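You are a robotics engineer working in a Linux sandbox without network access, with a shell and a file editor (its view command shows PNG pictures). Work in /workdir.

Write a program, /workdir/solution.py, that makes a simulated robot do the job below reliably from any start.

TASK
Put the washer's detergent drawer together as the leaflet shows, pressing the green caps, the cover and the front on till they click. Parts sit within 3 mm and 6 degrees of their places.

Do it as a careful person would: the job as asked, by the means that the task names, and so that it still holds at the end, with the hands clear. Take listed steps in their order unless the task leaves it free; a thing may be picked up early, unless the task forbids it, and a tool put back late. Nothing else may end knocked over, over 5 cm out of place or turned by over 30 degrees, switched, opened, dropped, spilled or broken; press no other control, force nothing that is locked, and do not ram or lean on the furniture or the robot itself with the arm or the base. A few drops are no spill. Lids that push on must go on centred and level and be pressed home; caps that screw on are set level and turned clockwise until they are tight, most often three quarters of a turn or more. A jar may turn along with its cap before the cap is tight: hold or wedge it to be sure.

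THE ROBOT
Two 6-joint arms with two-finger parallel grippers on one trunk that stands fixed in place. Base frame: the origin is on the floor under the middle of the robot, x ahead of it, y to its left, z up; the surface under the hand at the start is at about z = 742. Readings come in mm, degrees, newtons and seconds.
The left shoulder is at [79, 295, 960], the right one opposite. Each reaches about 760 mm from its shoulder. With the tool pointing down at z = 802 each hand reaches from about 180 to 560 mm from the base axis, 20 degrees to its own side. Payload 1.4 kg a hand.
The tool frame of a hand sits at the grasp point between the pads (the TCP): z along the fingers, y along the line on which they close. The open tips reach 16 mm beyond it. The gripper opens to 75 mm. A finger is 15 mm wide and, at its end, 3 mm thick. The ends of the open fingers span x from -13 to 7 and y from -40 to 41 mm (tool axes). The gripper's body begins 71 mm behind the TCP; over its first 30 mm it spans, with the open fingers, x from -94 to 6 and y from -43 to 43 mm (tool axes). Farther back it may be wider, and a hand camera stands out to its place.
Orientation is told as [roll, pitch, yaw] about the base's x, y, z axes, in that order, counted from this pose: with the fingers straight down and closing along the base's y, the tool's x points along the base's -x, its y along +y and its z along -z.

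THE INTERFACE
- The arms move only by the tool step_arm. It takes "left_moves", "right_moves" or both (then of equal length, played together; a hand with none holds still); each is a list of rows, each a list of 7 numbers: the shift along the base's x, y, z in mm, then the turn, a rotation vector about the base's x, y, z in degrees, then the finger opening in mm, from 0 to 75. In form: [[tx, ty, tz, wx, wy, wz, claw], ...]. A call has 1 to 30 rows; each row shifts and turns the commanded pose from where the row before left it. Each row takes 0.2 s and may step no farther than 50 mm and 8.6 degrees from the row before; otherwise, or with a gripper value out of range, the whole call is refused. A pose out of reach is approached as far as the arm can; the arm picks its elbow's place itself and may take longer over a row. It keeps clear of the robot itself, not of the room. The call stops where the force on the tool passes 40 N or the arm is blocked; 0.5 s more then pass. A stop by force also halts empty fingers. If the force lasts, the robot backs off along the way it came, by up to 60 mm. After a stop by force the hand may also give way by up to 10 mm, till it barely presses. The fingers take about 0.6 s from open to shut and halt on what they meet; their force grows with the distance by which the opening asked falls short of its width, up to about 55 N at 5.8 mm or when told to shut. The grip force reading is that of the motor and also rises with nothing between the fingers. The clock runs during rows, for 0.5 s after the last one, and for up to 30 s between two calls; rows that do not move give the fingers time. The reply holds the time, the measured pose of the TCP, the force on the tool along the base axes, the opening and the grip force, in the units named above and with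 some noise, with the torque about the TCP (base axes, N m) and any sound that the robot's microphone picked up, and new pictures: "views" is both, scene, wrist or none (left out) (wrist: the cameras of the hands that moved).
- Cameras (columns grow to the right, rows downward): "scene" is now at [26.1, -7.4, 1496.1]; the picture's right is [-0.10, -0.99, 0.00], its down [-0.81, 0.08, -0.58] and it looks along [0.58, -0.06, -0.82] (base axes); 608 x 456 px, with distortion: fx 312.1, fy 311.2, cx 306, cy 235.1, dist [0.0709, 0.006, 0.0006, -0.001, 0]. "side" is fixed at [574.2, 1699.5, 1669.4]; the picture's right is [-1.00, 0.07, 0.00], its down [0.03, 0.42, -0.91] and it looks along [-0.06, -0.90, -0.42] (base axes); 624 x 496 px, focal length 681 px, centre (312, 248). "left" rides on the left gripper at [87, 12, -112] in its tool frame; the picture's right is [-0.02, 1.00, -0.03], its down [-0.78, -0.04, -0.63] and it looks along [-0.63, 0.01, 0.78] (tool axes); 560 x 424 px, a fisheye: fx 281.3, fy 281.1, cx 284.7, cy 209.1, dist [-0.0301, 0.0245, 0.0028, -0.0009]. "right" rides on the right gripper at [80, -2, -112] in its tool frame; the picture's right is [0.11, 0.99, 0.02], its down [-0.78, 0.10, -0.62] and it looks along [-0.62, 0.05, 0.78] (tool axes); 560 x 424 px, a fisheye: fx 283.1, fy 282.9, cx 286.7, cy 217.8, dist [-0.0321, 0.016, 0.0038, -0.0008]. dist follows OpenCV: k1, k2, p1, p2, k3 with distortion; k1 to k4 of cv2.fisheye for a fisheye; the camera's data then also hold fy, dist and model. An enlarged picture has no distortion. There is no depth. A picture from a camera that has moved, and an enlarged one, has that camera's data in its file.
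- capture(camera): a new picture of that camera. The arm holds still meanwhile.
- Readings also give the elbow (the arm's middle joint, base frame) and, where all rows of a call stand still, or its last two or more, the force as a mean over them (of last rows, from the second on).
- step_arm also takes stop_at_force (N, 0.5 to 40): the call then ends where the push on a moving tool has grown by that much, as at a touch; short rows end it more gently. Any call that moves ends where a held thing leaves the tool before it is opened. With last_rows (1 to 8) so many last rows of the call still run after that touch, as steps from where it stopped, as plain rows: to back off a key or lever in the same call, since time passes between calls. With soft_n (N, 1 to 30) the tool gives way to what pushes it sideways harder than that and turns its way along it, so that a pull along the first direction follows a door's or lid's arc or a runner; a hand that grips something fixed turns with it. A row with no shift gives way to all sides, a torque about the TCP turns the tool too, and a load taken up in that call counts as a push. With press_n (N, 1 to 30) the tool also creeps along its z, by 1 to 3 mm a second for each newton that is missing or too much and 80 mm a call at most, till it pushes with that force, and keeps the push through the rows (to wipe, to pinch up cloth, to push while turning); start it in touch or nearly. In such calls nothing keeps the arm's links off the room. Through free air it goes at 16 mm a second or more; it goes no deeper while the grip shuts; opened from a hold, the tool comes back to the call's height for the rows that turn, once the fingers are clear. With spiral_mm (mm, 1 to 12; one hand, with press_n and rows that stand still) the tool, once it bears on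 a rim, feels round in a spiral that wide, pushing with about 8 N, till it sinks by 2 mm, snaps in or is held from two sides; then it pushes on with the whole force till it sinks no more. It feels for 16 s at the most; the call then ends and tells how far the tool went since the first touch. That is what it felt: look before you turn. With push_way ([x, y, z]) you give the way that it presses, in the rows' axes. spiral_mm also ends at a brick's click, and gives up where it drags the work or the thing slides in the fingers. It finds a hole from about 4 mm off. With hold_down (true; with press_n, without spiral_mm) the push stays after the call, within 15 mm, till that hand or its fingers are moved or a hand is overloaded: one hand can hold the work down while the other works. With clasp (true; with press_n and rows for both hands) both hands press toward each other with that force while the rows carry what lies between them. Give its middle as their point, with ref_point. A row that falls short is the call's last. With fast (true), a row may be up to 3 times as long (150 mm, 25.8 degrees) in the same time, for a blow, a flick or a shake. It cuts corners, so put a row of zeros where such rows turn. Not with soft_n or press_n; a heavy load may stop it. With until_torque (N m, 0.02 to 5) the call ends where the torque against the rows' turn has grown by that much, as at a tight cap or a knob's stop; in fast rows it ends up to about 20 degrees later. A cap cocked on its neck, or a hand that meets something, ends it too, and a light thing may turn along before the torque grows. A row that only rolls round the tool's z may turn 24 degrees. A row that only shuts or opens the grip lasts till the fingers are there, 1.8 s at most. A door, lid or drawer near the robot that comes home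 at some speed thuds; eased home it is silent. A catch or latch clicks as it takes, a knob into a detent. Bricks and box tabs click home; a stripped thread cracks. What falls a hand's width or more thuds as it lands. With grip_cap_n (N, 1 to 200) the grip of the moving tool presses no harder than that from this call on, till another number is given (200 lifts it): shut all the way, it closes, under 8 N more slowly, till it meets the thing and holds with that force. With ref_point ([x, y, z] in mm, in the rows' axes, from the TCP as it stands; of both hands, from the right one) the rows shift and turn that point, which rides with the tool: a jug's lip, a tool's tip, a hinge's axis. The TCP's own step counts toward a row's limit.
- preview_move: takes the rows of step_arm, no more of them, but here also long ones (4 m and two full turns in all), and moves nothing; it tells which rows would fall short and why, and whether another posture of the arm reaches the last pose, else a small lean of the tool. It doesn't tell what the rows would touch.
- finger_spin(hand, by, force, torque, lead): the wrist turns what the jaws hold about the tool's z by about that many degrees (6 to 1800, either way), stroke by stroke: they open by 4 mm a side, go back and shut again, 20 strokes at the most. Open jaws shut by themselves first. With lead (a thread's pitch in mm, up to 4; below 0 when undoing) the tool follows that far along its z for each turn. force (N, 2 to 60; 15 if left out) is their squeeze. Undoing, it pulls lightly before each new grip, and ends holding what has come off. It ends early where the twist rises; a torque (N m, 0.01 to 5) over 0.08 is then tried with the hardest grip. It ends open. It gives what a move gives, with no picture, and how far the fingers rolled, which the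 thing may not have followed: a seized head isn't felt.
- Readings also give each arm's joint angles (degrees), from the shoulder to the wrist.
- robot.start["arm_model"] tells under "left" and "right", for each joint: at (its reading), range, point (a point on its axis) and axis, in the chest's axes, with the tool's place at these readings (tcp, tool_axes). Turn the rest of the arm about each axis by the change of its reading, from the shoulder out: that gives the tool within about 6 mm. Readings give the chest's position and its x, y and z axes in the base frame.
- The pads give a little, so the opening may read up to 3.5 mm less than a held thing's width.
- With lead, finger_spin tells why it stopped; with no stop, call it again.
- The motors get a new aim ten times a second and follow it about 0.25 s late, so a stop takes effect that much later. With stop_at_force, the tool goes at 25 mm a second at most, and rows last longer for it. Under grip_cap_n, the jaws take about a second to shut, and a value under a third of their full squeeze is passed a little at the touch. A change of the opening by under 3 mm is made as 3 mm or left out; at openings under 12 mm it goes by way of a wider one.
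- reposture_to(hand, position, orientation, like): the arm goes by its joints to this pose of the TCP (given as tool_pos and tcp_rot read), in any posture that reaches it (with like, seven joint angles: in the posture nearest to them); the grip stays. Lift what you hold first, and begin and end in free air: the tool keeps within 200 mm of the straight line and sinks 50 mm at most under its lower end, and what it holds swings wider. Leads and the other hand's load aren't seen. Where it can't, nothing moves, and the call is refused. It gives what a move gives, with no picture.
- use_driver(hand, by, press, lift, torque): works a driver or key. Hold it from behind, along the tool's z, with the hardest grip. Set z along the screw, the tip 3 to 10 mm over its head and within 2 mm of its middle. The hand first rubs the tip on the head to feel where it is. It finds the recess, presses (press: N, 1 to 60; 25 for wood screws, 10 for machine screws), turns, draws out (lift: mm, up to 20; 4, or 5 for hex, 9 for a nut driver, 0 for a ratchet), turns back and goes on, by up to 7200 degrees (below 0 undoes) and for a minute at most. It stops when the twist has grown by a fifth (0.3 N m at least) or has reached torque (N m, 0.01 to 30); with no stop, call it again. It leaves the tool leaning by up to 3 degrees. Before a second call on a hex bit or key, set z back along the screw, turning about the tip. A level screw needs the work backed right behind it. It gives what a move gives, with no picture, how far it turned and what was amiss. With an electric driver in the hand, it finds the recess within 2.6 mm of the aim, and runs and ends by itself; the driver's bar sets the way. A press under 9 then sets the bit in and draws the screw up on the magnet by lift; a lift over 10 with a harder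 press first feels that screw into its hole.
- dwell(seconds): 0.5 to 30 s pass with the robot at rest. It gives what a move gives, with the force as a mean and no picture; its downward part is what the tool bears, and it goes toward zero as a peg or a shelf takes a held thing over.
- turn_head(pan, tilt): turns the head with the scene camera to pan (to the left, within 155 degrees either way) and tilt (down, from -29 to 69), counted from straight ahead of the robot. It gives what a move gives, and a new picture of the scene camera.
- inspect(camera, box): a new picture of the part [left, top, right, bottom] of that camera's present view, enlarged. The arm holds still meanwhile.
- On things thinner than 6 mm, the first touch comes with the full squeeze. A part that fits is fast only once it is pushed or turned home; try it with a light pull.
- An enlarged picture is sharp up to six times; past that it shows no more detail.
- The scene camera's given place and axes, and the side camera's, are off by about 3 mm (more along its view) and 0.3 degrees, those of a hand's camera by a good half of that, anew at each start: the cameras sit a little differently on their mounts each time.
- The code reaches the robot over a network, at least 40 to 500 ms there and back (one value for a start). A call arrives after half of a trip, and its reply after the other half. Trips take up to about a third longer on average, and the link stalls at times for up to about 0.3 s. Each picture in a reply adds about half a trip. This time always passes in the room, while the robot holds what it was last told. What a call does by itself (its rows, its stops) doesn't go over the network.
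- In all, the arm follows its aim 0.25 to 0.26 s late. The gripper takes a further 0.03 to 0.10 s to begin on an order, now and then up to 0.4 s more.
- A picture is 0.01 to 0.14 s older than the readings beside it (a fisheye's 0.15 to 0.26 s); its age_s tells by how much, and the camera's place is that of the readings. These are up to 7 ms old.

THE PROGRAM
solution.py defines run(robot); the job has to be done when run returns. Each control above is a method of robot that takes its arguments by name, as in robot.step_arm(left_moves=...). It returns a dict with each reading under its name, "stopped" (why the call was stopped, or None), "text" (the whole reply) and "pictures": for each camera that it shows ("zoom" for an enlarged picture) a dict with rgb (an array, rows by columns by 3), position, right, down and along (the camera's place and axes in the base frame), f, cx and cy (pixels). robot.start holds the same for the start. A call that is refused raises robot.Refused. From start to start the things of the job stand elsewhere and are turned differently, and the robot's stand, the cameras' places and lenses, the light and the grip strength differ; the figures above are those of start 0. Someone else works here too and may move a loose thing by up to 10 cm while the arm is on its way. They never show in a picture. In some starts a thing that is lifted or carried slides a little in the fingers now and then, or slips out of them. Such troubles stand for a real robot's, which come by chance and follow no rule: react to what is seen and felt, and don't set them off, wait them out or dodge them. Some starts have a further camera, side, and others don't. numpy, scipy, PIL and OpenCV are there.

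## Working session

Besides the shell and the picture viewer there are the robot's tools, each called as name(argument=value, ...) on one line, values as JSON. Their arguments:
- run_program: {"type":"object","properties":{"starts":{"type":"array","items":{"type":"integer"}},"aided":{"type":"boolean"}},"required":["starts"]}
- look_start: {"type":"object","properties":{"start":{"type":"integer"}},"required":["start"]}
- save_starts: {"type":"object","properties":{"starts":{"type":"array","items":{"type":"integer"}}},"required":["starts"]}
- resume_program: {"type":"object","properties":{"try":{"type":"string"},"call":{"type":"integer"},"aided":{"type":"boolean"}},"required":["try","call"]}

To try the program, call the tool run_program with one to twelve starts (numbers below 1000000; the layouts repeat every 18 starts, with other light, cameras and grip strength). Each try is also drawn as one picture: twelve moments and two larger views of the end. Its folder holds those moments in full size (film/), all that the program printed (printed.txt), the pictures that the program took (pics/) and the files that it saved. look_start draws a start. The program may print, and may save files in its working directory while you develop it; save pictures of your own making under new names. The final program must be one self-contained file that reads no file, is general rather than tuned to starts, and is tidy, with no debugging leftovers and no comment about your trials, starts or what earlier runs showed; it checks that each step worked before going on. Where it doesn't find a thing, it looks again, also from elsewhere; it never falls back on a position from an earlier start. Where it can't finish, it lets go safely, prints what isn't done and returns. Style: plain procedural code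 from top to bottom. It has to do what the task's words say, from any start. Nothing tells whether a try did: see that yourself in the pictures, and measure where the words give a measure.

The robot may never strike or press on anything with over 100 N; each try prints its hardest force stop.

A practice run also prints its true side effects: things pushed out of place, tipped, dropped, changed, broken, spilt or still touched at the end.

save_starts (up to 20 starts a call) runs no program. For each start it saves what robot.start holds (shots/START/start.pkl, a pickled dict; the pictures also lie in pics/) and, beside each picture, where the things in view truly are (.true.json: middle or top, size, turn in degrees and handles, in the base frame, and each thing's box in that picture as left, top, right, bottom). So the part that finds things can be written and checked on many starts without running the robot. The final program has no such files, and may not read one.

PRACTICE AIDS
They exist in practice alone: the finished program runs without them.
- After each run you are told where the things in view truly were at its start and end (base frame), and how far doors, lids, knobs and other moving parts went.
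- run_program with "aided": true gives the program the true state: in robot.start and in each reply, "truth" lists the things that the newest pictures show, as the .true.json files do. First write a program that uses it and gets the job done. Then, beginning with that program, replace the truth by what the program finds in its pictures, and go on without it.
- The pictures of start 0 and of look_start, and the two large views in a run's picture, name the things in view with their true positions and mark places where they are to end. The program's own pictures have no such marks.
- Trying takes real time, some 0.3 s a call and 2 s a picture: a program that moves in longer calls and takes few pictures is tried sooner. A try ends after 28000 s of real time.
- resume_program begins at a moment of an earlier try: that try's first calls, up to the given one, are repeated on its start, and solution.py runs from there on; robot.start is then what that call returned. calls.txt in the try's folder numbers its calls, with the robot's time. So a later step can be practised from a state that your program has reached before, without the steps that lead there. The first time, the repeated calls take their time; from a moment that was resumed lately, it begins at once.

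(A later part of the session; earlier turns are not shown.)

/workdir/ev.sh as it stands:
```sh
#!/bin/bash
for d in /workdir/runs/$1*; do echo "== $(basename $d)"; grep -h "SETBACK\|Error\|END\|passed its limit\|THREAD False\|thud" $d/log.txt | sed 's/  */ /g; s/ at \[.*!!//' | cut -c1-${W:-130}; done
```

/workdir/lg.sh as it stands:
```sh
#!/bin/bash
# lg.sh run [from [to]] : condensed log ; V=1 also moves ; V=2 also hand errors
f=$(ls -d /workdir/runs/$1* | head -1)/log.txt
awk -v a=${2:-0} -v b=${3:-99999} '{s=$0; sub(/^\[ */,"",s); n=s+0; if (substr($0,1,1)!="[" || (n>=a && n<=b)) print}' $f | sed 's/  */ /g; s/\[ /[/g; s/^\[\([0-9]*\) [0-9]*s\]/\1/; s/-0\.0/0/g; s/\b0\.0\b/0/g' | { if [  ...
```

run_program(starts=[30,31,33,34,35,36,38,39])

```text
start 30: the program ran to its end; ended at 411 s after 198 calls; force stops 0; side effects: disp cover is still touched; picture: runs/018_start30/film.png
truly, at the start (base frame, mm): detergent drawer shell middle [545.0, 95.0, 765.0], turned 130.0 degrees; softener cup middle [494.0, 265.0, 767.0], turned -73.0 degrees; bleach cup middle [495.0, 349.0, 767.0], turned 43.0 degrees; liquid gate middle [555.0, -227.0, 775.0], turned 98.0 degrees; powder sieve middle [401.0, 246.0, 774.0], turned -175.0 degrees; siphon cap middle [409.0, 340.0, 772.0], turned -62.0 degrees; siphon cap middle [426.0, 299.0, 772.0], turned -20.0 degrees; cup cover middle [494.0, -225.0, 758.0], turned -75.0 degrees; drawer front middle [615.0, -202.0, 777.0], turned -77.0 degrees; grey cup tray middle [459.0, 306.0, 749.0], turned -91.0 degrees; grey panel tray middle [550.0, -217.0, 748.0], turned -77.0 degrees; green t-shirt middle [469.0, 631.0, 776.0], its own corners (two of the hem, then the upper outer ends) [[389.0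, 626.0, 744.0], [462.0, 653.0, 742.0], [499.0, 535.0, 741.0], [402.0, 696.0, 743.0]], the middle of its top edge [568.0, 590.0, 742.0], 17% lying open
truly, at the end (base frame, mm): detergent drawer shell middle [331.0, 9.0, 765.0], turned 45.0 degrees; softener cup middle [270.0, 33.0, 767.0], turned 45.0 degrees; bleach cup middle [309.0, 73.0, 767.0], turned 45.0 degrees; liquid gate middle [555.0, -227.0, 775.0], turned 98.0 degrees; powder sieve middle [401.0, 246.0, 774.0], turned -175.0 degrees; siphon cap middle [263.0, 40.0, 779.0], turned -111.0 degrees; siphon cap middle [302.0, 80.0, 779.0], turned -61.0 degrees; cup cover middle [156.0, -530.0, 931.0], turned -153.0 degrees; drawer front middle [615.0, -202.0, 777.0], turned -77.0 degrees; green t-shirt middle [469.0, 631.0, 776.0], its own corners (two of the hem, then the upper outer ends) [[389.0, 626.0, 744.0], [462.0, 653.0, 742.0], [499.0, 535.0, 741.0], [402.0, 696.0, 743.0]], the middle of its top edge [568.0, 590.0, 742.0], 17% lying open; grey cup tray middle [459.0, 306.0, 749.0], turned -91.0 degrees
^^^^
  File "solution.py", line 1354, in persist
    let_go()
    ~~~~~~^^
  File "solution.py", line 1439, in g
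    try: r = f(*a, **k)
             ~^^^^^^^^^
  File "solution.py", line 1345, in let_go
    set_down(arm.holds, plan_lay_aside(hand))
                        ~~~~~~~~~~~~~~^^^^^^
  File "solution.py", line 1114, in plan_lay_aside
    spot = bare_spot(free_table(name), np.sign(S.arms[hand].base[1]))
  File "solution.py", line 1089, in bare_spot
    spots = box(range(260, 461, 20), range(120 * side, 321 * side, 20 * side), [S.table])
                                     ~~~~~^^^^^^^^^^^^^^^^^^^^^^^^^^^^^^^^^^^
TypeError: 'numpy.float64' object cannot be interpreted as an integer

calls 198 cpu 64s wall 539s

start 31: the program ran to its end; ended at 678 s after 334 calls; force stops 0; side effects: none; picture: runs/018_start31/film.png
truly, at the start (base frame, mm): detergent drawer shell middle [529.0, 139.0, 773.0], turned 56.0 degrees; softener cup middle [509.0, 319.0, 775.0], turned -84.0 degrees; bleach cup middle [448.0, 398.0, 775.0], turned -116.0 degrees; liquid gate middle [560.0, -125.0, 783.0], turned 99.0 degrees; powder sieve middle [434.0, 277.0, 782.0], turned -97.0 degrees; siphon cap middle [371.0, 364.0, 780.0], turned -130.0 degrees; siphon cap middle [384.0, 340.0, 780.0], turned 127.0 degrees; cup cover middle [494.0, -117.0, 766.0], turned -74.0 degrees; drawer front middle [588.0, -127.0, 785.0], turned 98.0 degrees; grey cup tray middle [448.0, 347.0, 757.0], turned -67.0 degrees; grey panel tray middle [542.0, -128.0, 756.0], turned -81.0 degrees
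truly, at the end (base frame, mm): detergent drawer shell middle [338.0, 17.0, 773.0], turned -136.0 degrees; softener cup middle [397.0, -9.0, 775.0], turned -136.0 degrees; bleach cup middle [357.0, -47.0, 775.0], turned -136.0 degrees; liquid gate middle [317.0, 38.0, 783.0], turned -136.0 degrees; powder sieve middle [297.0, 59.0, 782.0], turned -128.0 degrees; siphon cap middle [364.0, -55.0, 787.0], turned 93.0 degrees; siphon cap middle [404.0, -16.0, 787.0], turned 4.0 degrees; cup cover middle [379.0, -27.0, 803.0], turned -135.0 degrees; drawer front middle [272.0, 86.0, 782.0], turned -136.0 degrees; grey cup tray middle [448.0, 347.0, 757.0], turned -67.0 degrees; green t-shirt middle [481.0, 678.0, 784.0], its own corners (two of the hem, then the upper outer ends) [[401.0, 675.0, 752.0], [475.0, 700.0, 750.0], [509.0, 582.0, 749.0], [415.0, 744.0, 751.0]], the middle of its top edge [579.0, 635.0, 750.0], 17% lying open; carousel arm middle [309.0, 667.0, 586.0], turned -85.0 degrees; carousel arm middle [342.0, 670.0, 586.0], turned -85.0 degrees; carousel arm middle [376.0, 673.0, 586.0], turned -85.0 degrees
calls 334 cpu 80s wall 814s

start 33: the program ran to its end; ended at 388 s after 197 calls; force stops 0; side effects: disp cover is still touched; picture: runs/018_start33/film.png
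truly, at the start (base frame, mm): detergent drawer shell middle [535.0, -12.0, 766.0], turned 13.0 degrees; softener cup middle [511.0, 212.0, 768.0], turned 149.0 degrees; bleach cup middle [535.0, 287.0, 768.0], turned 138.0 degrees; liquid gate middle [517.0, -279.0, 776.0], turned 107.0 degrees; powder sieve middle [432.0, 197.0, 775.0], turned 85.0 degrees; siphon cap middle [449.0, 287.0, 772.0], turned 38.0 degrees; siphon cap middle [442.0, 238.0, 772.0], turned -100.0 degrees; cup cover middle [447.0, -282.0, 759.0], turned 78.0 degrees; drawer front middle [564.0, -281.0, 777.0], turned -92.0 degrees; grey cup tray middle [487.0, 241.0, 751.0], turned -94.0 degrees; grey panel tray middle [500.0, -278.0, 750.0], turned -92.0 degrees; green t-shirt middle [571.0, 543.0, 777.0], its own corners (two of the hem, then the upper outer ends) [[491.0, 554.0, 745.0], [568.0, 566.0, 743.0], [580.0, 444.0, 743.0], [517.0, 620.0, 745.0]], the middle of its top edge [659.0, 483.0, 744.0], 17% lying open
truly, at the end (base frame, mm): detergent drawer shell middle [337.0, 14.0, 766.0], turned 45.0 degrees; softener cup middle [280.0, 38.0, 768.0], turned 45.0 degrees; bleach cup middle [316.0, 76.0, 768.0], turned 45.0 degrees; liquid gate middle [517.0, -279.0, 776.0], turned 107.0 degrees; powder sieve middle [432.0, 197.0, 775.0], turned 85.0 degrees; siphon cap middle [310.0, 82.0, 779.0], turned 8.0 degrees; siphon cap middle [273.0, 45.0, 779.0], turned -134.0 degrees; cup cover middle [152.0, -523.0, 926.0], turned 32.0 degrees; drawer front middle [564.0, -281.0, 777.0], turned -92.0 degrees
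^^^^
  File "solution.py", line 1354, in persist
    let_go()
    ~~~~~~^^
  File "solution.py", line 1439, in g
    try: r = f(*a, **k)
             ~^^^^^^^^^
  File "solution.py", line 1345, in let_go
    set_down(arm.holds, plan_lay_aside(hand))
                        ~~~~~~~~~~~~~~^^^^^^
  File "solution.py", line 1114, in plan_lay_aside
    spot = bare_spot(free_table(name), np.sign(S.arms[hand].base[1]))
  File "solution.py", line 1089, in bare_spot
    spots = box(range(260, 461, 20), range(120 * side, 321 * side, 20 * side), [S.table])
                                     ~~~~~^^^^^^^^^^^^^^^^^^^^^^^^^^^^^^^^^^^
TypeError: 'numpy.float64' object cannot be interpreted as an integer

calls 197 cpu 86s wall 536s

start 34: the program ran to its end; ended at 259 s after 102 calls; force stops 0; side effects: disp softener is still touched; picture: runs/018_start34/film.png
truly, at the start (base frame, mm): detergent drawer shell middle [500.0, -53.0, 756.0], turned 133.0 degrees; softener cup middle [542.0, 156.0, 758.0], turned 72.0 degrees; bleach cup middle [563.0, 243.0, 758.0], turned 40.0 degrees; liquid gate middle [522.0, -354.0, 766.0], turned 105.0 degrees; powder sieve middle [478.0, 172.0, 765.0], turned 109.0 degrees; siphon cap middle [486.0, 275.0, 762.0], turned 62.0 degrees; siphon cap middle [462.0, 237.0, 762.0], turned 41.0 degrees; cup cover middle [453.0, -348.0, 748.0], turned 108.0 degrees; drawer front middle [569.0, -341.0, 768.0], turned -75.0 degrees; grey panel tray middle [505.0, -358.0, 739.0], turned -75.0 degrees; green t-shirt middle [585.0, 506.0, 766.0], its own corners (two of the hem, then the upper outer ends) [[505.0, 516.0, 734.0], [582.0, 529.0, 733.0], [596.0, 406.0, 732.0], [530.0, 582.0, 734.0]], the middle of its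 top edge [674.0, 447.0, 733.0], 17% lying open; grey cup tray middle [528.0, 201.0, 740.0], turned -91.0 degrees
truly, at the end (base frame, mm): detergent drawer shell middle [285.0, -67.0, 756.0], turned 46.0 degrees; softener cup middle [152.0, 509.0, 917.0], turned -120.0 degrees; bleach cup middle [563.0, 243.0, 758.0], turned 40.0 degrees; liquid gate middle [522.0, -354.0, 766.0], turned 105.0 degrees; powder sieve middle [478.0, 172.0, 765.0], turned 109.0 degrees; siphon cap middle [486.0, 275.0, 762.0], turned 62.0 degrees; siphon cap middle [462.0, 237.0, 762.0], turned 41.0 degrees; cup cover middle [453.0, -348.0, 748.0], turned 108.0 degrees; drawer front middle [569.0, -341.0, 768.0], turned -75.0 degrees; grey panel tray middle [505.0, -358.0, 739.0], turned -75.0 degrees
^^^^
  File "solution.py", line 1354, in persist
    let_go()
    ~~~~~~^^
  File "solution.py", line 1439, in g
    try: r = f(*a, **k)
             ~^^^^^^^^^
  File "solution.py", line 1345, in let_go
    set_down(arm.holds, plan_lay_aside(hand))
                        ~~~~~~~~~~~~~~^^^^^^
  File "solution.py", line 1114, in plan_lay_aside
    spot = bare_spot(free_table(name), np.sign(S.arms[hand].base[1]))
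  File "solution.py", line 1089, in bare_spot
    spots = box(range(260, 461, 20), range(120 * side, 321 * side, 20 * side), [S.table])
                                     ~~~~~^^^^^^^^^^^^^^^^^^^^^^^^^^^^^^^^^^^
TypeError: 'numpy.float64' object cannot be interpreted as an integer

calls 102 cpu 85s wall 385s

start 35: the program ran to its end; ended at 375 s after 207 calls; force stops 0; side effects: disp bleach is still touched; picture: runs/018_start35/film.png
truly, at the start (base frame, mm): detergent drawer shell middle [518.0, -124.0, 769.0], turned 176.0 degrees; softener cup middle [606.0, 71.0, 771.0], turned -114.0 degrees; bleach cup middle [620.0, 146.0, 771.0], turned 4.0 degrees; liquid gate middle [534.0, -339.0, 779.0], turned 77.0 degrees; powder sieve middle [542.0, 101.0, 778.0], turned -10.0 degrees; siphon cap middle [537.0, 182.0, 776.0], turned -122.0 degrees; siphon cap middle [556.0, 154.0, 776.0], turned -117.0 degrees; cup cover middle [472.0, -309.0, 762.0], turned 91.0 degrees; drawer front middle [582.0, -349.0, 781.0], turned 77.0 degrees; grey panel tray middle [516.0, -335.0, 752.0], turned -103.0 degrees; green t-shirt middle [651.0, 405.0, 780.0], its own corners (two of the hem, then the upper outer ends) [[572.0, 418.0, 748.0], [649.0, 428.0, 746.0], [659.0, 305.0, 746.0], [599.0, 483.0, 747.0]], the middle of its top edge [739.0, 343.0, 746.0], 17% lying open
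truly, at the end (base frame, mm): detergent drawer shell middle [351.0, 2.0, 769.0], turned 44.0 degrees; softener cup middle [292.0, 27.0, 771.0], turned 44.0 degrees; bleach cup middle [151.0, 513.0, 924.0], turned 58.0 degrees; liquid gate middle [534.0, -339.0, 779.0], turned 77.0 degrees; powder sieve middle [542.0, 101.0, 778.0], turned -10.0 degrees; siphon cap middle [537.0, 182.0, 776.0], turned -122.0 degrees; siphon cap middle [556.0, 154.0, 776.0], turned -117.0 degrees; cup cover middle [472.0, -309.0, 762.0], turned 91.0 degrees; drawer front middle [582.0, -349.0, 781.0], turned 77.0 degrees
^^^^
  File "solution.py", line 1354, in persist
    let_go()
    ~~~~~~^^
  File "solution.py", line 1439, in g
    try: r = f(*a, **k)
             ~^^^^^^^^^
  File "solution.py", line 1345, in let_go
    set_down(arm.holds, plan_lay_aside(hand))
                        ~~~~~~~~~~~~~~^^^^^^
  File "solution.py", line 1114, in plan_lay_aside
    spot = bare_spot(free_table(name), np.sign(S.arms[hand].base[1]))
  File "solution.py", line 1089, in bare_spot
    spots = box(range(260, 461, 20), range(120 * side, 321 * side, 20 * side), [S.table])
                                     ~~~~~^^^^^^^^^^^^^^^^^^^^^^^^^^^^^^^^^^^
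TypeError: 'numpy.float64' object cannot be interpreted as an integer

calls 207 cpu 71s wall 516s

start 36: the program ran to its end; ended at 749 s after 368 calls; force stops 0; side effects: none; picture: runs/018_start36/film.png
truly, at the start (base frame, mm): detergent drawer shell middle [538.0, -44.0, 766.0], turned 30.0 degrees; softener cup middle [568.0, 172.0, 768.0], turned -103.0 degrees; bleach cup middle [562.0, 258.0, 768.0], turned 11.0 degrees; liquid gate middle [553.0, -319.0, 776.0], turned 126.0 degrees; powder sieve middle [496.0, 151.0, 775.0], turned 165.0 degrees; siphon cap middle [489.0, 261.0, 773.0], turned -180.0 degrees; siphon cap middle [474.0, 238.0, 773.0], turned 101.0 degrees; cup cover middle [503.0, -352.0, 759.0], turned 126.0 degrees; drawer front middle [597.0, -297.0, 778.0], turned -54.0 degrees; grey panel tray middle [558.0, -322.0, 750.0], turned -53.0 degrees; green t-shirt middle [577.0, 506.0, 777.0], its own corners (two of the hem, then the upper outer ends) [[497.0, 507.0, 745.0], [572.0, 529.0, 743.0], [599.0, 408.0, 743.0], [514.0, 576.0, 745.0]], the middle of its top edge [672.0, 458.0, 744.0], 17% lying open
truly, at the end (base frame, mm): detergent drawer shell middle [334.0, 3.0, 766.0], turned 45.0 degrees; softener cup middle [275.0, 29.0, 768.0], turned 45.0 degrees; bleach cup middle [314.0, 67.0, 768.0], turned 44.0 degrees; liquid gate middle [355.0, -18.0, 776.0], turned -135.0 degrees; powder sieve middle [375.0, -38.0, 775.0], turned 30.0 degrees; siphon cap middle [307.0, 74.0, 780.0], turned 134.0 degrees; siphon cap middle [268.0, 36.0, 780.0], turned 11.0 degrees; cup cover middle [292.0, 46.0, 797.0], turned 45.0 degrees; drawer front middle [401.0, -64.0, 775.0], turned 44.0 degrees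; green t-shirt middle [577.0, 506.0, 777.0], its own corners (two of the hem, then the upper outer ends) [[497.0, 507.0, 745.0], [572.0, 529.0, 743.0], [599.0, 408.0, 743.0], [514.0, 576.0, 745.0]], the middle of its top edge [672.0, 458.0, 744.0], 17% lying open
calls 368 cpu 116s wall 909s

start 38: the program ran to its end; ended at 348 s after 204 calls; force stops 0; side effects: disp siphon0 is still touched; picture: runs/018_start38/film.png
truly, at the start (base frame, mm): detergent drawer shell middle [548.0, 110.0, 773.0], turned 92.0 degrees; softener cup middle [511.0, 271.0, 775.0], turned 155.0 degrees; bleach cup middle [487.0, 357.0, 775.0], turned -140.0 degrees; liquid gate middle [467.0, -189.0, 783.0], turned 91.0 degrees; powder sieve middle [439.0, 246.0, 782.0], turned -169.0 degrees; siphon cap middle [405.0, 376.0, 780.0], turned 52.0 degrees; siphon cap middle [429.0, 338.0, 780.0], turned 59.0 degrees; cup cover middle [394.0, -208.0, 766.0], turned 97.0 degrees; drawer front middle [496.0, -188.0, 785.0], turned -84.0 degrees; grey cup tray middle [474.0, 307.0, 758.0], turned -86.0 degrees; grey panel tray middle [450.0, -189.0, 757.0], turned -89.0 degrees
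truly, at the end (base frame, mm): detergent drawer shell middle [339.0, 55.0, 773.0], turned 45.0 degrees; softener cup middle [280.0, 80.0, 775.0], turned 45.0 degrees; bleach cup middle [319.0, 118.0, 775.0], turned 45.0 degrees; liquid gate middle [467.0, -189.0, 783.0], turned 91.0 degrees; powder sieve middle [439.0, 247.0, 782.0], turned -169.0 degrees; siphon cap middle [318.0, 123.0, 857.0], turned 6.0 degrees; siphon cap middle [273.0, 87.0, 787.0], turned -1.0 degrees; cup cover middle [394.0, -208.0, 766.0], turned 97.0 degrees; drawer front middle [496.0, -188.0, 785.0], turned -84.0 degrees; grey cup tray middle [474.0, 307.0, 758.0], turned -86.0 degrees; grey panel tray middle [450.0, -189.0, 757.0], turned -89.0 degrees; detergent drawer leaflet middle [765.0, 68.0, 877.0], turned -91.0 degrees
Stopped because the left hand did not arrive. Not fitted: second cap, cover, sieve, gate, front.
The hands may not be clear: the left hand did not arrive.
calls 204 cpu 65s wall 498s

start 39: the program ran to its end; ended at 573 s after 318 calls; force stops 0; side effects: none; picture: runs/018_start39/film.png
truly, at the start (base frame, mm): detergent drawer shell middle [607.0, -43.0, 766.0], turned -99.0 degrees; softener cup middle [510.0, 245.0, 768.0], turned 85.0 degrees; bleach cup middle [556.0, 309.0, 768.0], turned -122.0 degrees; liquid gate middle [565.0, -257.0, 776.0], turned -61.0 degrees; powder sieve middle [444.0, 260.0, 775.0], turned 31.0 degrees; siphon cap middle [474.0, 362.0, 773.0], turned 141.0 degrees; siphon cap middle [463.0, 296.0, 773.0], turned -51.0 degrees; cup cover middle [522.0, -284.0, 759.0], turned -69.0 degrees; drawer front middle [633.0, -268.0, 778.0], turned -82.0 degrees; grey panel tray middle [569.0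, -277.0, 750.0], turned -82.0 degrees; green t-shirt middle [584.0, 598.0, 777.0], its own corners (two of the hem, then the upper outer ends) [[503.0, 600.0, 745.0], [578.0, 620.0, 744.0], [605.0, 500.0, 743.0], [522.0, 668.0, 745.0]], the middle of its top edge [679.0, 549.0, 744.0], 17% lying open; grey cup tray middle [507.0, 275.0, 751.0], turned -110.0 degrees
truly, at the end (base frame, mm): detergent drawer shell middle [333.0, 5.0, 766.0], turned 44.0 degrees; softener cup middle [275.0, 30.0, 768.0], turned 44.0 degrees; bleach cup middle [313.0, 67.0, 768.0], turned 44.0 degrees; liquid gate middle [353.0, -16.0, 776.0], turned 45.0 degrees; powder sieve middle [373.0, -36.0, 775.0], turned 0.0 degrees; siphon cap middle [306.0, 74.0, 779.0], turned 96.0 degrees; siphon cap middle [269.0, 37.0, 779.0], turned -108.0 degrees; cup cover middle [292.0, 47.0, 796.0], turned 45.0 degrees; drawer front middle [398.0, -61.0, 775.0], turned 44.0 degrees
calls 318 cpu 84s wall 728s
```

```bash
cd /workdir; ./ev.sh 018
```

```text
== 018_start30
[194 394s] SETBACK insert the left hand met something
TypeError: 'numpy.float64' object cannot be interpreted as an integer
[198 410s] END cpu 64s wall 539s
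== 018_start31
[334 678s] END cpu 80s wall 814s
== 018_start33
[191 371s] SETBACK insert the left hand met something
TypeError: 'numpy.float64' object cannot be interpreted as an integer
[197 388s] END cpu 86s wall 536s
== 018_start34
[ 66 180s] SETBACK pick the softener cup is not where it was expected
[ 96 238s] SETBACK shift the left hand did not arrive
TypeError: 'numpy.float64' object cannot be interpreted as an integer
[102 259s] END cpu 85s wall 385s
== 018_start35
[ 80 187s] SETBACK fit_part the softener cup had to be set down for a new grip
[148 297s] THREAD False 14 [ 0.3 -0.1 2.2 -0.0] [ 0.9 -0.4 -0.9 0.0] [ 0.5 -0.7 -0.9 0.1] [ 0.4 -0.6 -0.8 0.1] [ 0.7 -0.2 -0.9 0.1
[165 317s] THREAD False 14 [-0.3 -0.3 2.8 0.1] [ 0.1 -0.8 -1.1 -0.0] [ 0.1 -0.8 -1.1 -0.1] [ 0.4 -0.2 -0.8 0.1] [ 0.3 -0.5 -0.7 -0
[184 338s] THREAD False 16 [ 0.5 -0.8 4.4 0.2] [ 1.0 -1.5 3.7 0.2] [ 0.6 -0.8 1.3 -0.1] [ 0.6 -0.9 -1.3 -0.2] [ 1.0 -0.1 -1.3 -0.1
[203 360s] THREAD False 16 [ 0.9 -1.0 5.1 0.2] [ 0.3 -0.9 3.4 0.1] [ 0.1 -0.3 2.4 0.2] [ 1.0 -1.2 -1.5 0.1] [ 1.1 -1.1 -1.4 -0.1] 
[203 360s] SETBACK insert the bleach cup does not go in
TypeError: 'numpy.float64' object cannot be interpreted as an integer
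[207 374s] END cpu 71s wall 516s
== 018_start36
[ 80 196s] SETBACK fit_part the softener cup had to be set down for a new grip
[249 502s] SETBACK pick the left hand did not arrive
[368 749s] END cpu 116s wall 909s
== 018_start38
[124 238s] THREAD False 14 [-0.0 0.4 3.2 -0.1] [ 1.6 -0.8 -0.8 0.1] [ 1.3 -1.3 -0.5 -0.0] [ 1.3 -1.0 -0.7 -0.0] [ 1.2 -1.1 -0.6 -0
[171 304s] THREAD False 14 [ 0.1 -0.5 3.2 -0.0] [ 0.7 -1.6 -0.2 -0.0] [ 0.5 -1.4 -0.2 -0.0] [ 0.8 -0.9 -0.5 0.1] [ 0.8 -0.9 -0.5 -
[198 343s] SETBACK insert the right hand did not arrive
[199 344s] SETBACK let_go the left hand did not arrive
[200 345s] SETBACK let_go the left hand did not arrive
[201 345s] SETBACK let_go the left hand did not arrive
[202 346s] SETBACK let_go the left hand did not arrive
[203 347s] SETBACK let_go the left hand did not arrive
[204 348s] SETBACK let_go the left hand did not arrive
[204 348s] END cpu 65s wall 498s
== 018_start39
[318 573s] END cpu 84s wall 728s
```

```bash
cd /workdir && V=1 W=300 ./lg.sh 018_start30 192 195; V=1 W=300 ./lg.sh 018_start33 189 192; V=1 W=300 ./lg.sh 018_start34 90 96; V=1 W=300 ./lg.sh 018_start36 246 250 | grep -v "moved"; V=1 W=300 ./lg.sh 018_start38 196 199
```

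```text
192 . l 30 [-154.0 433.7 107.6] at [157.4 515.4 947.8] F [0.2 -3.5 -1.0] o 25.5 0.1 
193 . r 30 [-197.9 273.5 53.3] at [297.2 44.4 853.1] F [4.4 8.2 -0.3] o 4.1 52.4 
193 plan_watch (array([353.6, 194.7, 929.9]), array([-9.3, -7.9, 114.2, 45.8, 29.8, 43.1])) (0.5s)
194 . l 27 [198.8 -322.8 -24.4] at [358.2 216.2 926.1] F [-0.1 -1.2 -0.5] o 75.1 0.2 !! stopped in row 25 (left hand): the arm was blocked (arm near the other arm); the commanded pose is now the measured one
194 SETBACK insert the left hand met something
194 > let_go
195 . l 26 [-206.2 301.8 24.0] at [155.6 518.7 949.9] F [0 0.2 0] o 75.1 0.1 
 File "solution.py", line 1490, in run
 else: _run(robot)
 ~~~~^^^^^^^
 File "solution.py", line 1384, in run
 persist(fit_part, to_do[0])
 ~~~~~~~^^^^^^^^^^^^^^^^^^^^
 File "solution.py", line 1354, in persist
 let_go()
 ~~~~~~^^
 File "solution.py", line 1439, in g
 try: r = f(*a, **k)
 ~^^^^^^^^^
 File "solution.py", line 1345, in let_go
 set_down(arm.holds, plan_lay_aside(hand))
 ~~~~~~~~~~~~~~^^^^^^
 File "solution.py", line 1114, in plan_lay_aside
 spot = bare_spot(free_table(name), np.sign(S.arms[hand].base[1]))
 File "solution.py", line 1089, in bare_spot
 spots = box(range(260, 461, 20), range(120 * side, 321 * side, 20 * side), [S.table])
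 ~~~~~^^^^^^^^^^^^^^^^^^^^^^^^^^^^^^^^^^^
TypeError: 'numpy.float64' object cannot be interpreted as an integer

189 . l 28 [-161.6 435.2 106.7] at [158.7 514.5 946.6] F [0.5 0.4 1.2] o 23.8 0 
190 . r 22 [-141.9 329.8 48.8] at [305.2 49.6 847.6] F [0.1 -0.4 -1.0] o 3.8 54.8 
190 plan_watch (array([417.1, 135.8, 930.6]), array([-14.3, 19.1, 82.5, 66.7, 38.5, 71.6])) (0.3s)
191 . l 30 [272.4 -379.5 -24.2] at [432.0 153.8 924.5] F [2.3 -0.3 0.3] o 74.5 0 !! stopped in row 29 (left hand): the arm was blocked (arm near the other arm); the commanded pose is now the measured one
191 SETBACK insert the left hand met something
191 > let_go
192 . r 4 [4.1 -3.7 19.9] at [307.8 45.8 862.4] F [1.0 0.8 -1.8] o 3.8 55.2 
 File "solution.py", line 1490, in run
 else: _run(robot)
 ~~~~^^^^^^^
 File "solution.py", line 1384, in run
 persist(fit_part, to_do[0])
 ~~~~~~~^^^^^^^^^^^^^^^^^^^^
 File "solution.py", line 1354, in persist
 let_go()
 ~~~~~~^^
 File "solution.py", line 1439, in g
 try: r = f(*a, **k)
 ~^^^^^^^^^
 File "solution.py", line 1345, in let_go
 set_down(arm.holds, plan_lay_aside(hand))
 ~~~~~~~~~~~~~~^^^^^^
 File "solution.py", line 1114, in plan_lay_aside
 spot = bare_spot(free_table(name), np.sign(S.arms[hand].base[1]))
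 File "solution.py", line 1089, in bare_spot
 spots = box(range(260, 461, 20), range(120 * side, 321 * side, 20 * side), [S.table])
 ~~~~~^^^^^^^^^^^^^^^^^^^^^^^^^^^^^^^^^^^
TypeError: 'numpy.float64' object cannot be interpreted as an integer

90 REG ['right', 'left'] {'shell': 0.86, 'softener cup': 0.89} (0.5s)
90 shell [283.2 -63.2 732.4 0 0.1 45.8] moved [0 -0.1 0.1 0 0.2 -0.3]
90 softener cup [227.6 -33.5 811.1 -0.4 -1.3 45.9] moved [0.1 0.1 -0.3 -0.1 -0.1 -0.1] VS SEAT [7.0 1.1 75.7 -0.4 -1.4 0.1]
91 . l 5 [-2.7 -5.7 -31.1] at [214.2 -54.9 842.4] F [0.3 0.6 1.3] o 52.5 41.2 !! left hand out of reach, approached as far as the arm can: row 4 (row 4: the arm would meet the robot's body; short by 8.0 mm and 0 degrees)
93 REG ['right', 'left'] {'shell': 0.86, 'softener cup': 0.88} (0.9s)
93 shell [283.1 -63.2 732.4 0 0.1 45.8] moved [-0.1 0 0 0 0 0]
93 softener cup [226.2 -38.7 789.5 -0.6 -0.6 45.8] moved [0 0.1 0.1 0 0 0.1] VS SEAT [2.4 -1.6 54.1 -0.6 -0.7 0]
94 . l 4 [-2.0 -0.9 -16.1] at [214.2 -54.9 842.4] F [0.2 0.3 0.4] o 52.5 41.5 !! left hand out of reach, approached as far as the arm can: row 1 (row 1: the arm would meet the robot's body; short by 6.0 mm and 0 degrees)
95 . l 4 [-1.9 -1.0 -18.8] at [214.2 -54.9 842.4] F [0.6 0.3 0.6] o 52.5 40.8 !! left hand out of reach, approached as far as the arm can: row 1 (row 1: the arm would meet the robot's body; short by 7.0 mm and 0 degrees)
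96 . l 4 [-1.9 -1.0 -21.3] at [214.2 -54.9 842.4] F [-0.4 0.8 1.6] o 52.5 41.0 !! left hand out of reach, approached as far as the arm can: row 1 (row 1: the arm would meet the robot's body; short by 7.0 mm and 0 degrees)
96 SETBACK shift the left hand did not arrive
96 > let_go
 File "solution.py", line 1490, in run
 else: _run(robot)
 ~~~~^^^^^^^
 File "solution.py", line 1384, in run
 persist(fit_part, to_do[0])
 ~~~~~~~^^^^^^^^^^^^^^^^^^^^
 File "solution.py", line 1354, in persist
 let_go()
 ~~~~~~^^
 File "solution.py", line 1439, in g
 try: r = f(*a, **k)
 ~^^^^^^^^^
 File "solution.py", line 1345, in let_go
 set_down(arm.holds, plan_lay_aside(hand))
 ~~~~~~~~~~~~~~^^^^^^
 File "solution.py", line 1114, in plan_lay_aside
 spot = bare_spot(free_table(name), np.sign(S.arms[hand].base[1]))
 File "solution.py", line 1089, in bare_spot
 spots = box(range(260, 461, 20), range(120 * side, 321 * side, 20 * side), [S.table])
 ~~~~~^^^^^^^^^^^^^^^^^^^^^^^^^^^^^^^^^^^
TypeError: 'numpy.float64' object cannot be interpreted as an integer

246 . r 7 [1.3 1.2 35.2] at [297.0 51.3 846.7] F [0 0.4 -0.1] o 14.8 0 
248 REG ['left', 'right'] {'shell': 0.82, 'cover': 0.88} (0.5s)
248 > fit_part sieve
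248 PLAN left cost 1 lean 0 w 15 pick 0/35 put 1/25 end [385.8 -36.9 746.9 -0.4 -0.2 45.1]
248 > pick sieve
249 . l 20 [110.2 -14.3 -84.5] at [406.8 156.6 928.0] F [-2.2 0.4 -0.8] o 75.0 0 !! left hand out of reach, approached as far as the arm can: row 4 (row 4: the arm would meet the other arm; short by 5.0 mm and 3.0 degrees)
249 SETBACK pick the left hand did not arrive
249 > let_go
250 . l 29 [-255.5 361.7 22.2] at [153.3 518.2 949.6] F [1.1 1.3 0.5] o 75.0 0.1 
196 REG ['left'] {'second cap': 0.81} (0.1s)
196 second cap [405.2 371.3 769.5 -0.3 -0.4 -164.4] moved [-0.6 0.5 -0.6 -0.5 -0.1 -0.1]
196 > insert second cap
197 . l 20 [-84.5 -271.2 54.0] at [318.9 110.9 888.7] F [0.7 0.1 0.5] o 13.0 40.2 
197 plan_watch (array([348.5, -42.4, 984.3]), array([31.3, 15.5, 75.0, 76.2, -38.1, -69.1])) (0.4s)
198 . r 9 [-113.1 -5.1 50.2] at [368.3 -37.2 976.5] F [6.4 1.7 2.7] o 75.0 0 !! right hand out of reach, approached as far as the arm can: row 6 (row 6: the arm would meet the other arm; short by 14.0 mm and 1.0 degrees)
198 SETBACK insert the right hand did not arrive
198 > let_go
199 . l 26 [-164.9 407.6 61.7] at [318.8 111.0 888.8] F [1.2 0 0.5] o 13.0 39.9 !! left hand out of reach, approached as far as the arm can: row 1 (row 1: the arm would meet the other arm; short by 10.0 mm and 0 degrees)
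199 SETBACK let_go the left hand did not arrive
199 > let_go
```

```bash
cd /workdir && W=200 ./lg.sh 018_start35 112 170 | grep -v "^[0-9]* shell\|THREAD"; W=200 ./lg.sh 018_start38 88 196 | grep -v "^[0-9]* shell" | grep "PLAN\|REG\|VS SEAT\|watch\|THREAD" | cut -c1-190
```

```text
113 REG ['right', 'left'] {'shell': 0.85, 'softener cup': 0.9} (0.5s)
113 softener cup [291.0 24.6 759.8 -1.1 0.1 44.6] moved [0.2 -0.6 -1.0 -1.2 -0.5 -0.2] VS SEAT [-0.5 -0.5 1.1 -0.9 0.3 0.1]
113 > fit_part bleach cup
113 PLAN left cost 49 lean 28 w 53 pick 10/73 put 23/63 end [329.5 63.2 758.9 -0.2 -0.2 44.6]
113 > pick bleach cup
116 REG ['left'] {'bleach cup': 0.87} (0.1s)
116 bleach cup [618.2 144.9 759.6 -0.4 -0.1 4.4] moved [0.2 -0.2 0 0.1 0 0.5]
118 REG ['left'] {'bleach cup': 0.89} (0.1s)
118 bleach cup [617.9 145.0 759.6 -0.4 -0.1 4.3] moved [-0.3 0.1 0.1 0 0 -0.2]
127 REG ['left'] {'bleach cup': 0.92} (0.1s)
127 bleach cup [615.8 145.8 777.0 -0.1 0.4 4.5] moved [-3.3 -0.1 -1.7 0 -0.4 -0.1]
127 > insert bleach cup
128 plan_watch (array([374.7, -156.9, 922.5]), array([11.4, -6.2, 121.1, 24.8, -36.2, -34.9])) (0.7s)
131 REG ['right', 'left'] {'shell': 0.84, 'bleach cup': 0.85} (0.5s)
131 bleach cup [330.3 62.8 835.9 0.6 0.7 45.0] moved [0.7 0.1 -1.1 0.5 0.7 -0.3] VS SEAT [0.6 -1.4 77.2 0.9 0.9 0.4]
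134 REG ['right', 'left'] {'shell': 0.86, 'bleach cup': 0.9} (0.6s)
134 bleach cup [330.0 64.8 801.4 -0.2 -0.3 44.5] moved [-1.1 1.3 1.7 0.2 -0.2 0.3] VS SEAT [1.6 0.5 42.7 0.1 -0.1 -0.1]
151 REG ['right', 'left'] {'shell': 0.86, 'bleach cup': 0.9} (0.5s)
151 bleach cup [329.9 62.4 798.1 0.5 -0.2 45.2] moved [0.4 0 -0.2 -0.3 0.3 -0.5] VS SEAT [-0.2 -1.2 39.4 0.8 0 0.6]
168 REG ['right', 'left'] {'shell': 0.87, 'bleach cup': 0.9} (0.4s)
168 bleach cup [328.6 64.2 795.8 0.8 -0.1 44.8] moved [0.1 0.1 -0.1 -0.2 0.2 0.1] VS SEAT [0.2 1.1 37.0 1.0 0.1 0.1]
 File "solution.py", line 1490, in run
 else: _run(robot)
 ~~~~^^^^^^^
 File "solution.py", line 1384, in run
 persist(fit_part, to_do[0])
 ~~~~~~~^^^^^^^^^^^^^^^^^^^^
 File "solution.py", line 1354, in persist
 let_go()
 ~~~~~~^^
 File "solution.py", line 1439, in g
 try: r = f(*a, **k)
 ~^^^^^^^^^
 File "solution.py", line 1345, in let_go
 set_down(arm.holds, plan_lay_aside(hand))
 ~~~~~~~~~~~~~~^^^^^^
 File "solution.py", line 1114, in plan_lay_aside
 spot = bare_spot(free_table(name), np.sign(S.arms[hand].base[1]))
 File "solution.py", line 1089, in bare_spot
 spots = box(range(260, 461, 20), range(120 * side, 321 * side, 20 * side), [S.table])
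 ~~~~~^^^^^^^^^^^^^^^^^^^^^^^^^^^^^^^^^^^
TypeError: 'numpy.float64' object cannot be interpreted as an integer

88 REG ['right', 'left'] {'shell': 0.88, 'softener cup': 0.92} (0.5s)
88 softener cup [285.9 73.4 753.4 -0.2 0 45.1] moved [-0.1 -0.2 -1.5 -0.3 0.1 -0.3] VS SEAT [-1.0 -0.2 0.3 0.1 0.2 0]
88 PLAN left cost 4 lean 0 w 52 pick 1/72 put 4/62 end [324.4 112.2 753.3 -0.3 -0.2 45.0]
91 REG ['left'] {'bleach cup': 0.95} (0.1s)
93 REG ['left'] {'bleach cup': 0.95} (0.1s)
102 REG ['left'] {'bleach cup': 0.9} (0.1s)
104 plan_watch (array([312.3, -106.8, 919.8]), array([33.8, -20.5, 134.9, 14.1, -8.8, -7.0])) (0.6s)
107 REG ['right', 'left'] {'shell': 0.84, 'bleach cup': 0.93} (0.5s)
107 bleach cup [323.5 111.9 826.1 -0.6 1.8 45.4] moved [-0.7 0.1 4.4 0.1 -1.8 -0.2] VS SEAT [-0.9 0.5 73.0 -0.3 1.8 0.5]
110 REG ['right', 'left'] {'shell': 0.81, 'bleach cup': 0.88} (0.6s)
110 bleach cup [327.3 113.5 794.1 -0.1 2.0 46.1] moved [3.8 -1.6 2.1 0.7 -2.0 -1.2] VS SEAT [3.0 -0.8 40.9 0.2 2.1 1.1]
124 THREAD False 14 [0 0.4 3.2 -0.1] [1.6 -0.8 -0.8 0.1] [1.3 -1.3 -0.5 0] [1.3 -1.0 -0.7 0] [1.2 -1.1 -0.6 0] [1.2 -1.0 -0.6 0.1] [0.9 -0.8 -0.5 0.4] [1.0 -0.8 -0.2 -0.4] [0.8 -0.6 -0.3 -0.
127 REG ['right', 'left'] {'shell': 0.82, 'bleach cup': 0.89} (0.7s)
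127 bleach cup [323.1 108.6 792.8 -0.5 -2.1 43.5] moved [-4.3 1.3 -1.6 -0.3 1.8 1.2] VS SEAT [-3.3 -1.3 39.3 -0.3 -2.1 -1.5]
132 THREAD True 5 [0.2 -1.8 4.0 0.1] [-0.5 -0.4 1.2 0.2] [-0.7 0.7 -6.0 0.2]
137 REG ['right', 'left'] {'shell': 0.81, 'bleach cup': 0.89} (0.4s)
137 bleach cup [323.2 112.8 753.6 0 0.2 45.2] moved [0.5 -0.9 0.3 -0.9 -0.3 0] VS SEAT [-0.5 -0.3 0.3 0.2 0.3 0]
137 PLAN left cost 0 lean 0 w 15 pick 0/35 put 0/25 end [278.1 81.3 759.3 -0.2 0.1 45.2]
140 REG ['left'] {'first cap': 0.83} (0.1s)
142 REG ['left'] {'first cap': 0.83} (0.1s)
150 REG ['left'] {'first cap': 0.8} (0.1s)
151 plan_watch (array([461.7, -38.5, 933.4]), array([20.6, 42.0, 50.7, 80.1, -51.7, -81.0])) (0.5s)
154 REG ['right', 'left'] {'shell': 0.88, 'softener cup': 0.85, 'first cap': 0.87} (0.5s)
154 softener cup [284.6 73.9 754.3 -0.9 0.2 45.3] moved [0.2 -0.5 0.8 -0.7 0.2 0] VS SEAT [-0.7 -0.6 1.1 -0.6 0.3 0.1]
154 first cap [284.9 80.8 828.9 0.7 0.6 -44.1] moved [-0.7 -0.6 1.8 0.8 0.7 -0.1] VS SEAT [4.8 -6.2 68.8 0.9 1.5 -89.5]
157 REG ['right', 'left'] {'shell': 0.88, 'softener cup': 0.83, 'first cap': 0.88} (0.8s)
157 softener cup [284.7 73.7 754.4 -1.0 0.1 45.4] moved [0.1 -0.2 0.1 -0.1 -0.1 0] VS SEAT [-0.7 -0.8 1.2 -0.7 0.3 0.1]
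157 first cap [280.1 81.3 805.5 0.5 -0.4 -44.4] moved [-0.1 0 0 0 -0.1 -0.3] VS SEAT [2.0 -1.9 45.5 0.7 0.6 -89.7]
171 THREAD False 14 [0.1 -0.5 3.2 0] [0.7 -1.6 -0.2 0] [0.5 -1.4 -0.2 0] [0.8 -0.9 -0.5 0.1] [0.8 -0.9 -0.5 -0.2] [0.3 -1.2 0.1 -0.2] [1.0 -0.7 -0.5 0.1] [0.8 -0.8 -0.5 -0.4] [0.4 -0.8 -0.2 
174 REG ['right', 'left'] {'shell': 0.87, 'softener cup': 0.84, 'first cap': 0.86} (0.5s)
174 softener cup [284.7 74.2 754.4 -1.2 0.1 45.5] moved [0.2 0.3 0 -0.1 -0.1 0.1] VS SEAT [-0.4 -0.5 1.2 -0.8 0.2 0.2]
174 first cap [280.1 80.1 800.9 0.8 -0.7 -44.8] moved [-0.1 0 0.1 0 0 -0.3] VS SEAT [1.0 -3.3 40.9 0.9 0.4 -90.3]
179 THREAD True 5 [0.1 -0.9 3.5 0] [0 -0.7 3.1 0.1] [0.2 0.4 -4.6 0.1]
184 REG ['right', 'left'] {'shell': 0.85, 'softener cup': 0.87, 'first cap': 0.81} (0.6s)
184 softener cup [283.8 74.7 754.3 -1.1 0 45.5] moved [0.1 0.1 0 0.2 -0.1 0] VS SEAT [-0.4 -0.4 1.2 -0.7 0.1 0.1]
184 first cap [276.4 81.7 761.0 -0.2 -0.5 -44.5] moved [0.3 -0.1 -0.6 0.4 0.4 0.1] VS SEAT [-0.1 0.3 1.0 -0.2 0.5 -90.0]
184 PLAN left cost 0 lean 0 w 15 pick 0/35 put 0/25 end [314.4 119.8 759.4 -0.2 0.1 45.4]
186 REG ['left'] {'second cap': 0.87} (0.1s)
188 REG ['left'] {'second cap': 0.86} (0.1s)
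196 REG ['left'] {'second cap': 0.81} (0.1s)
```

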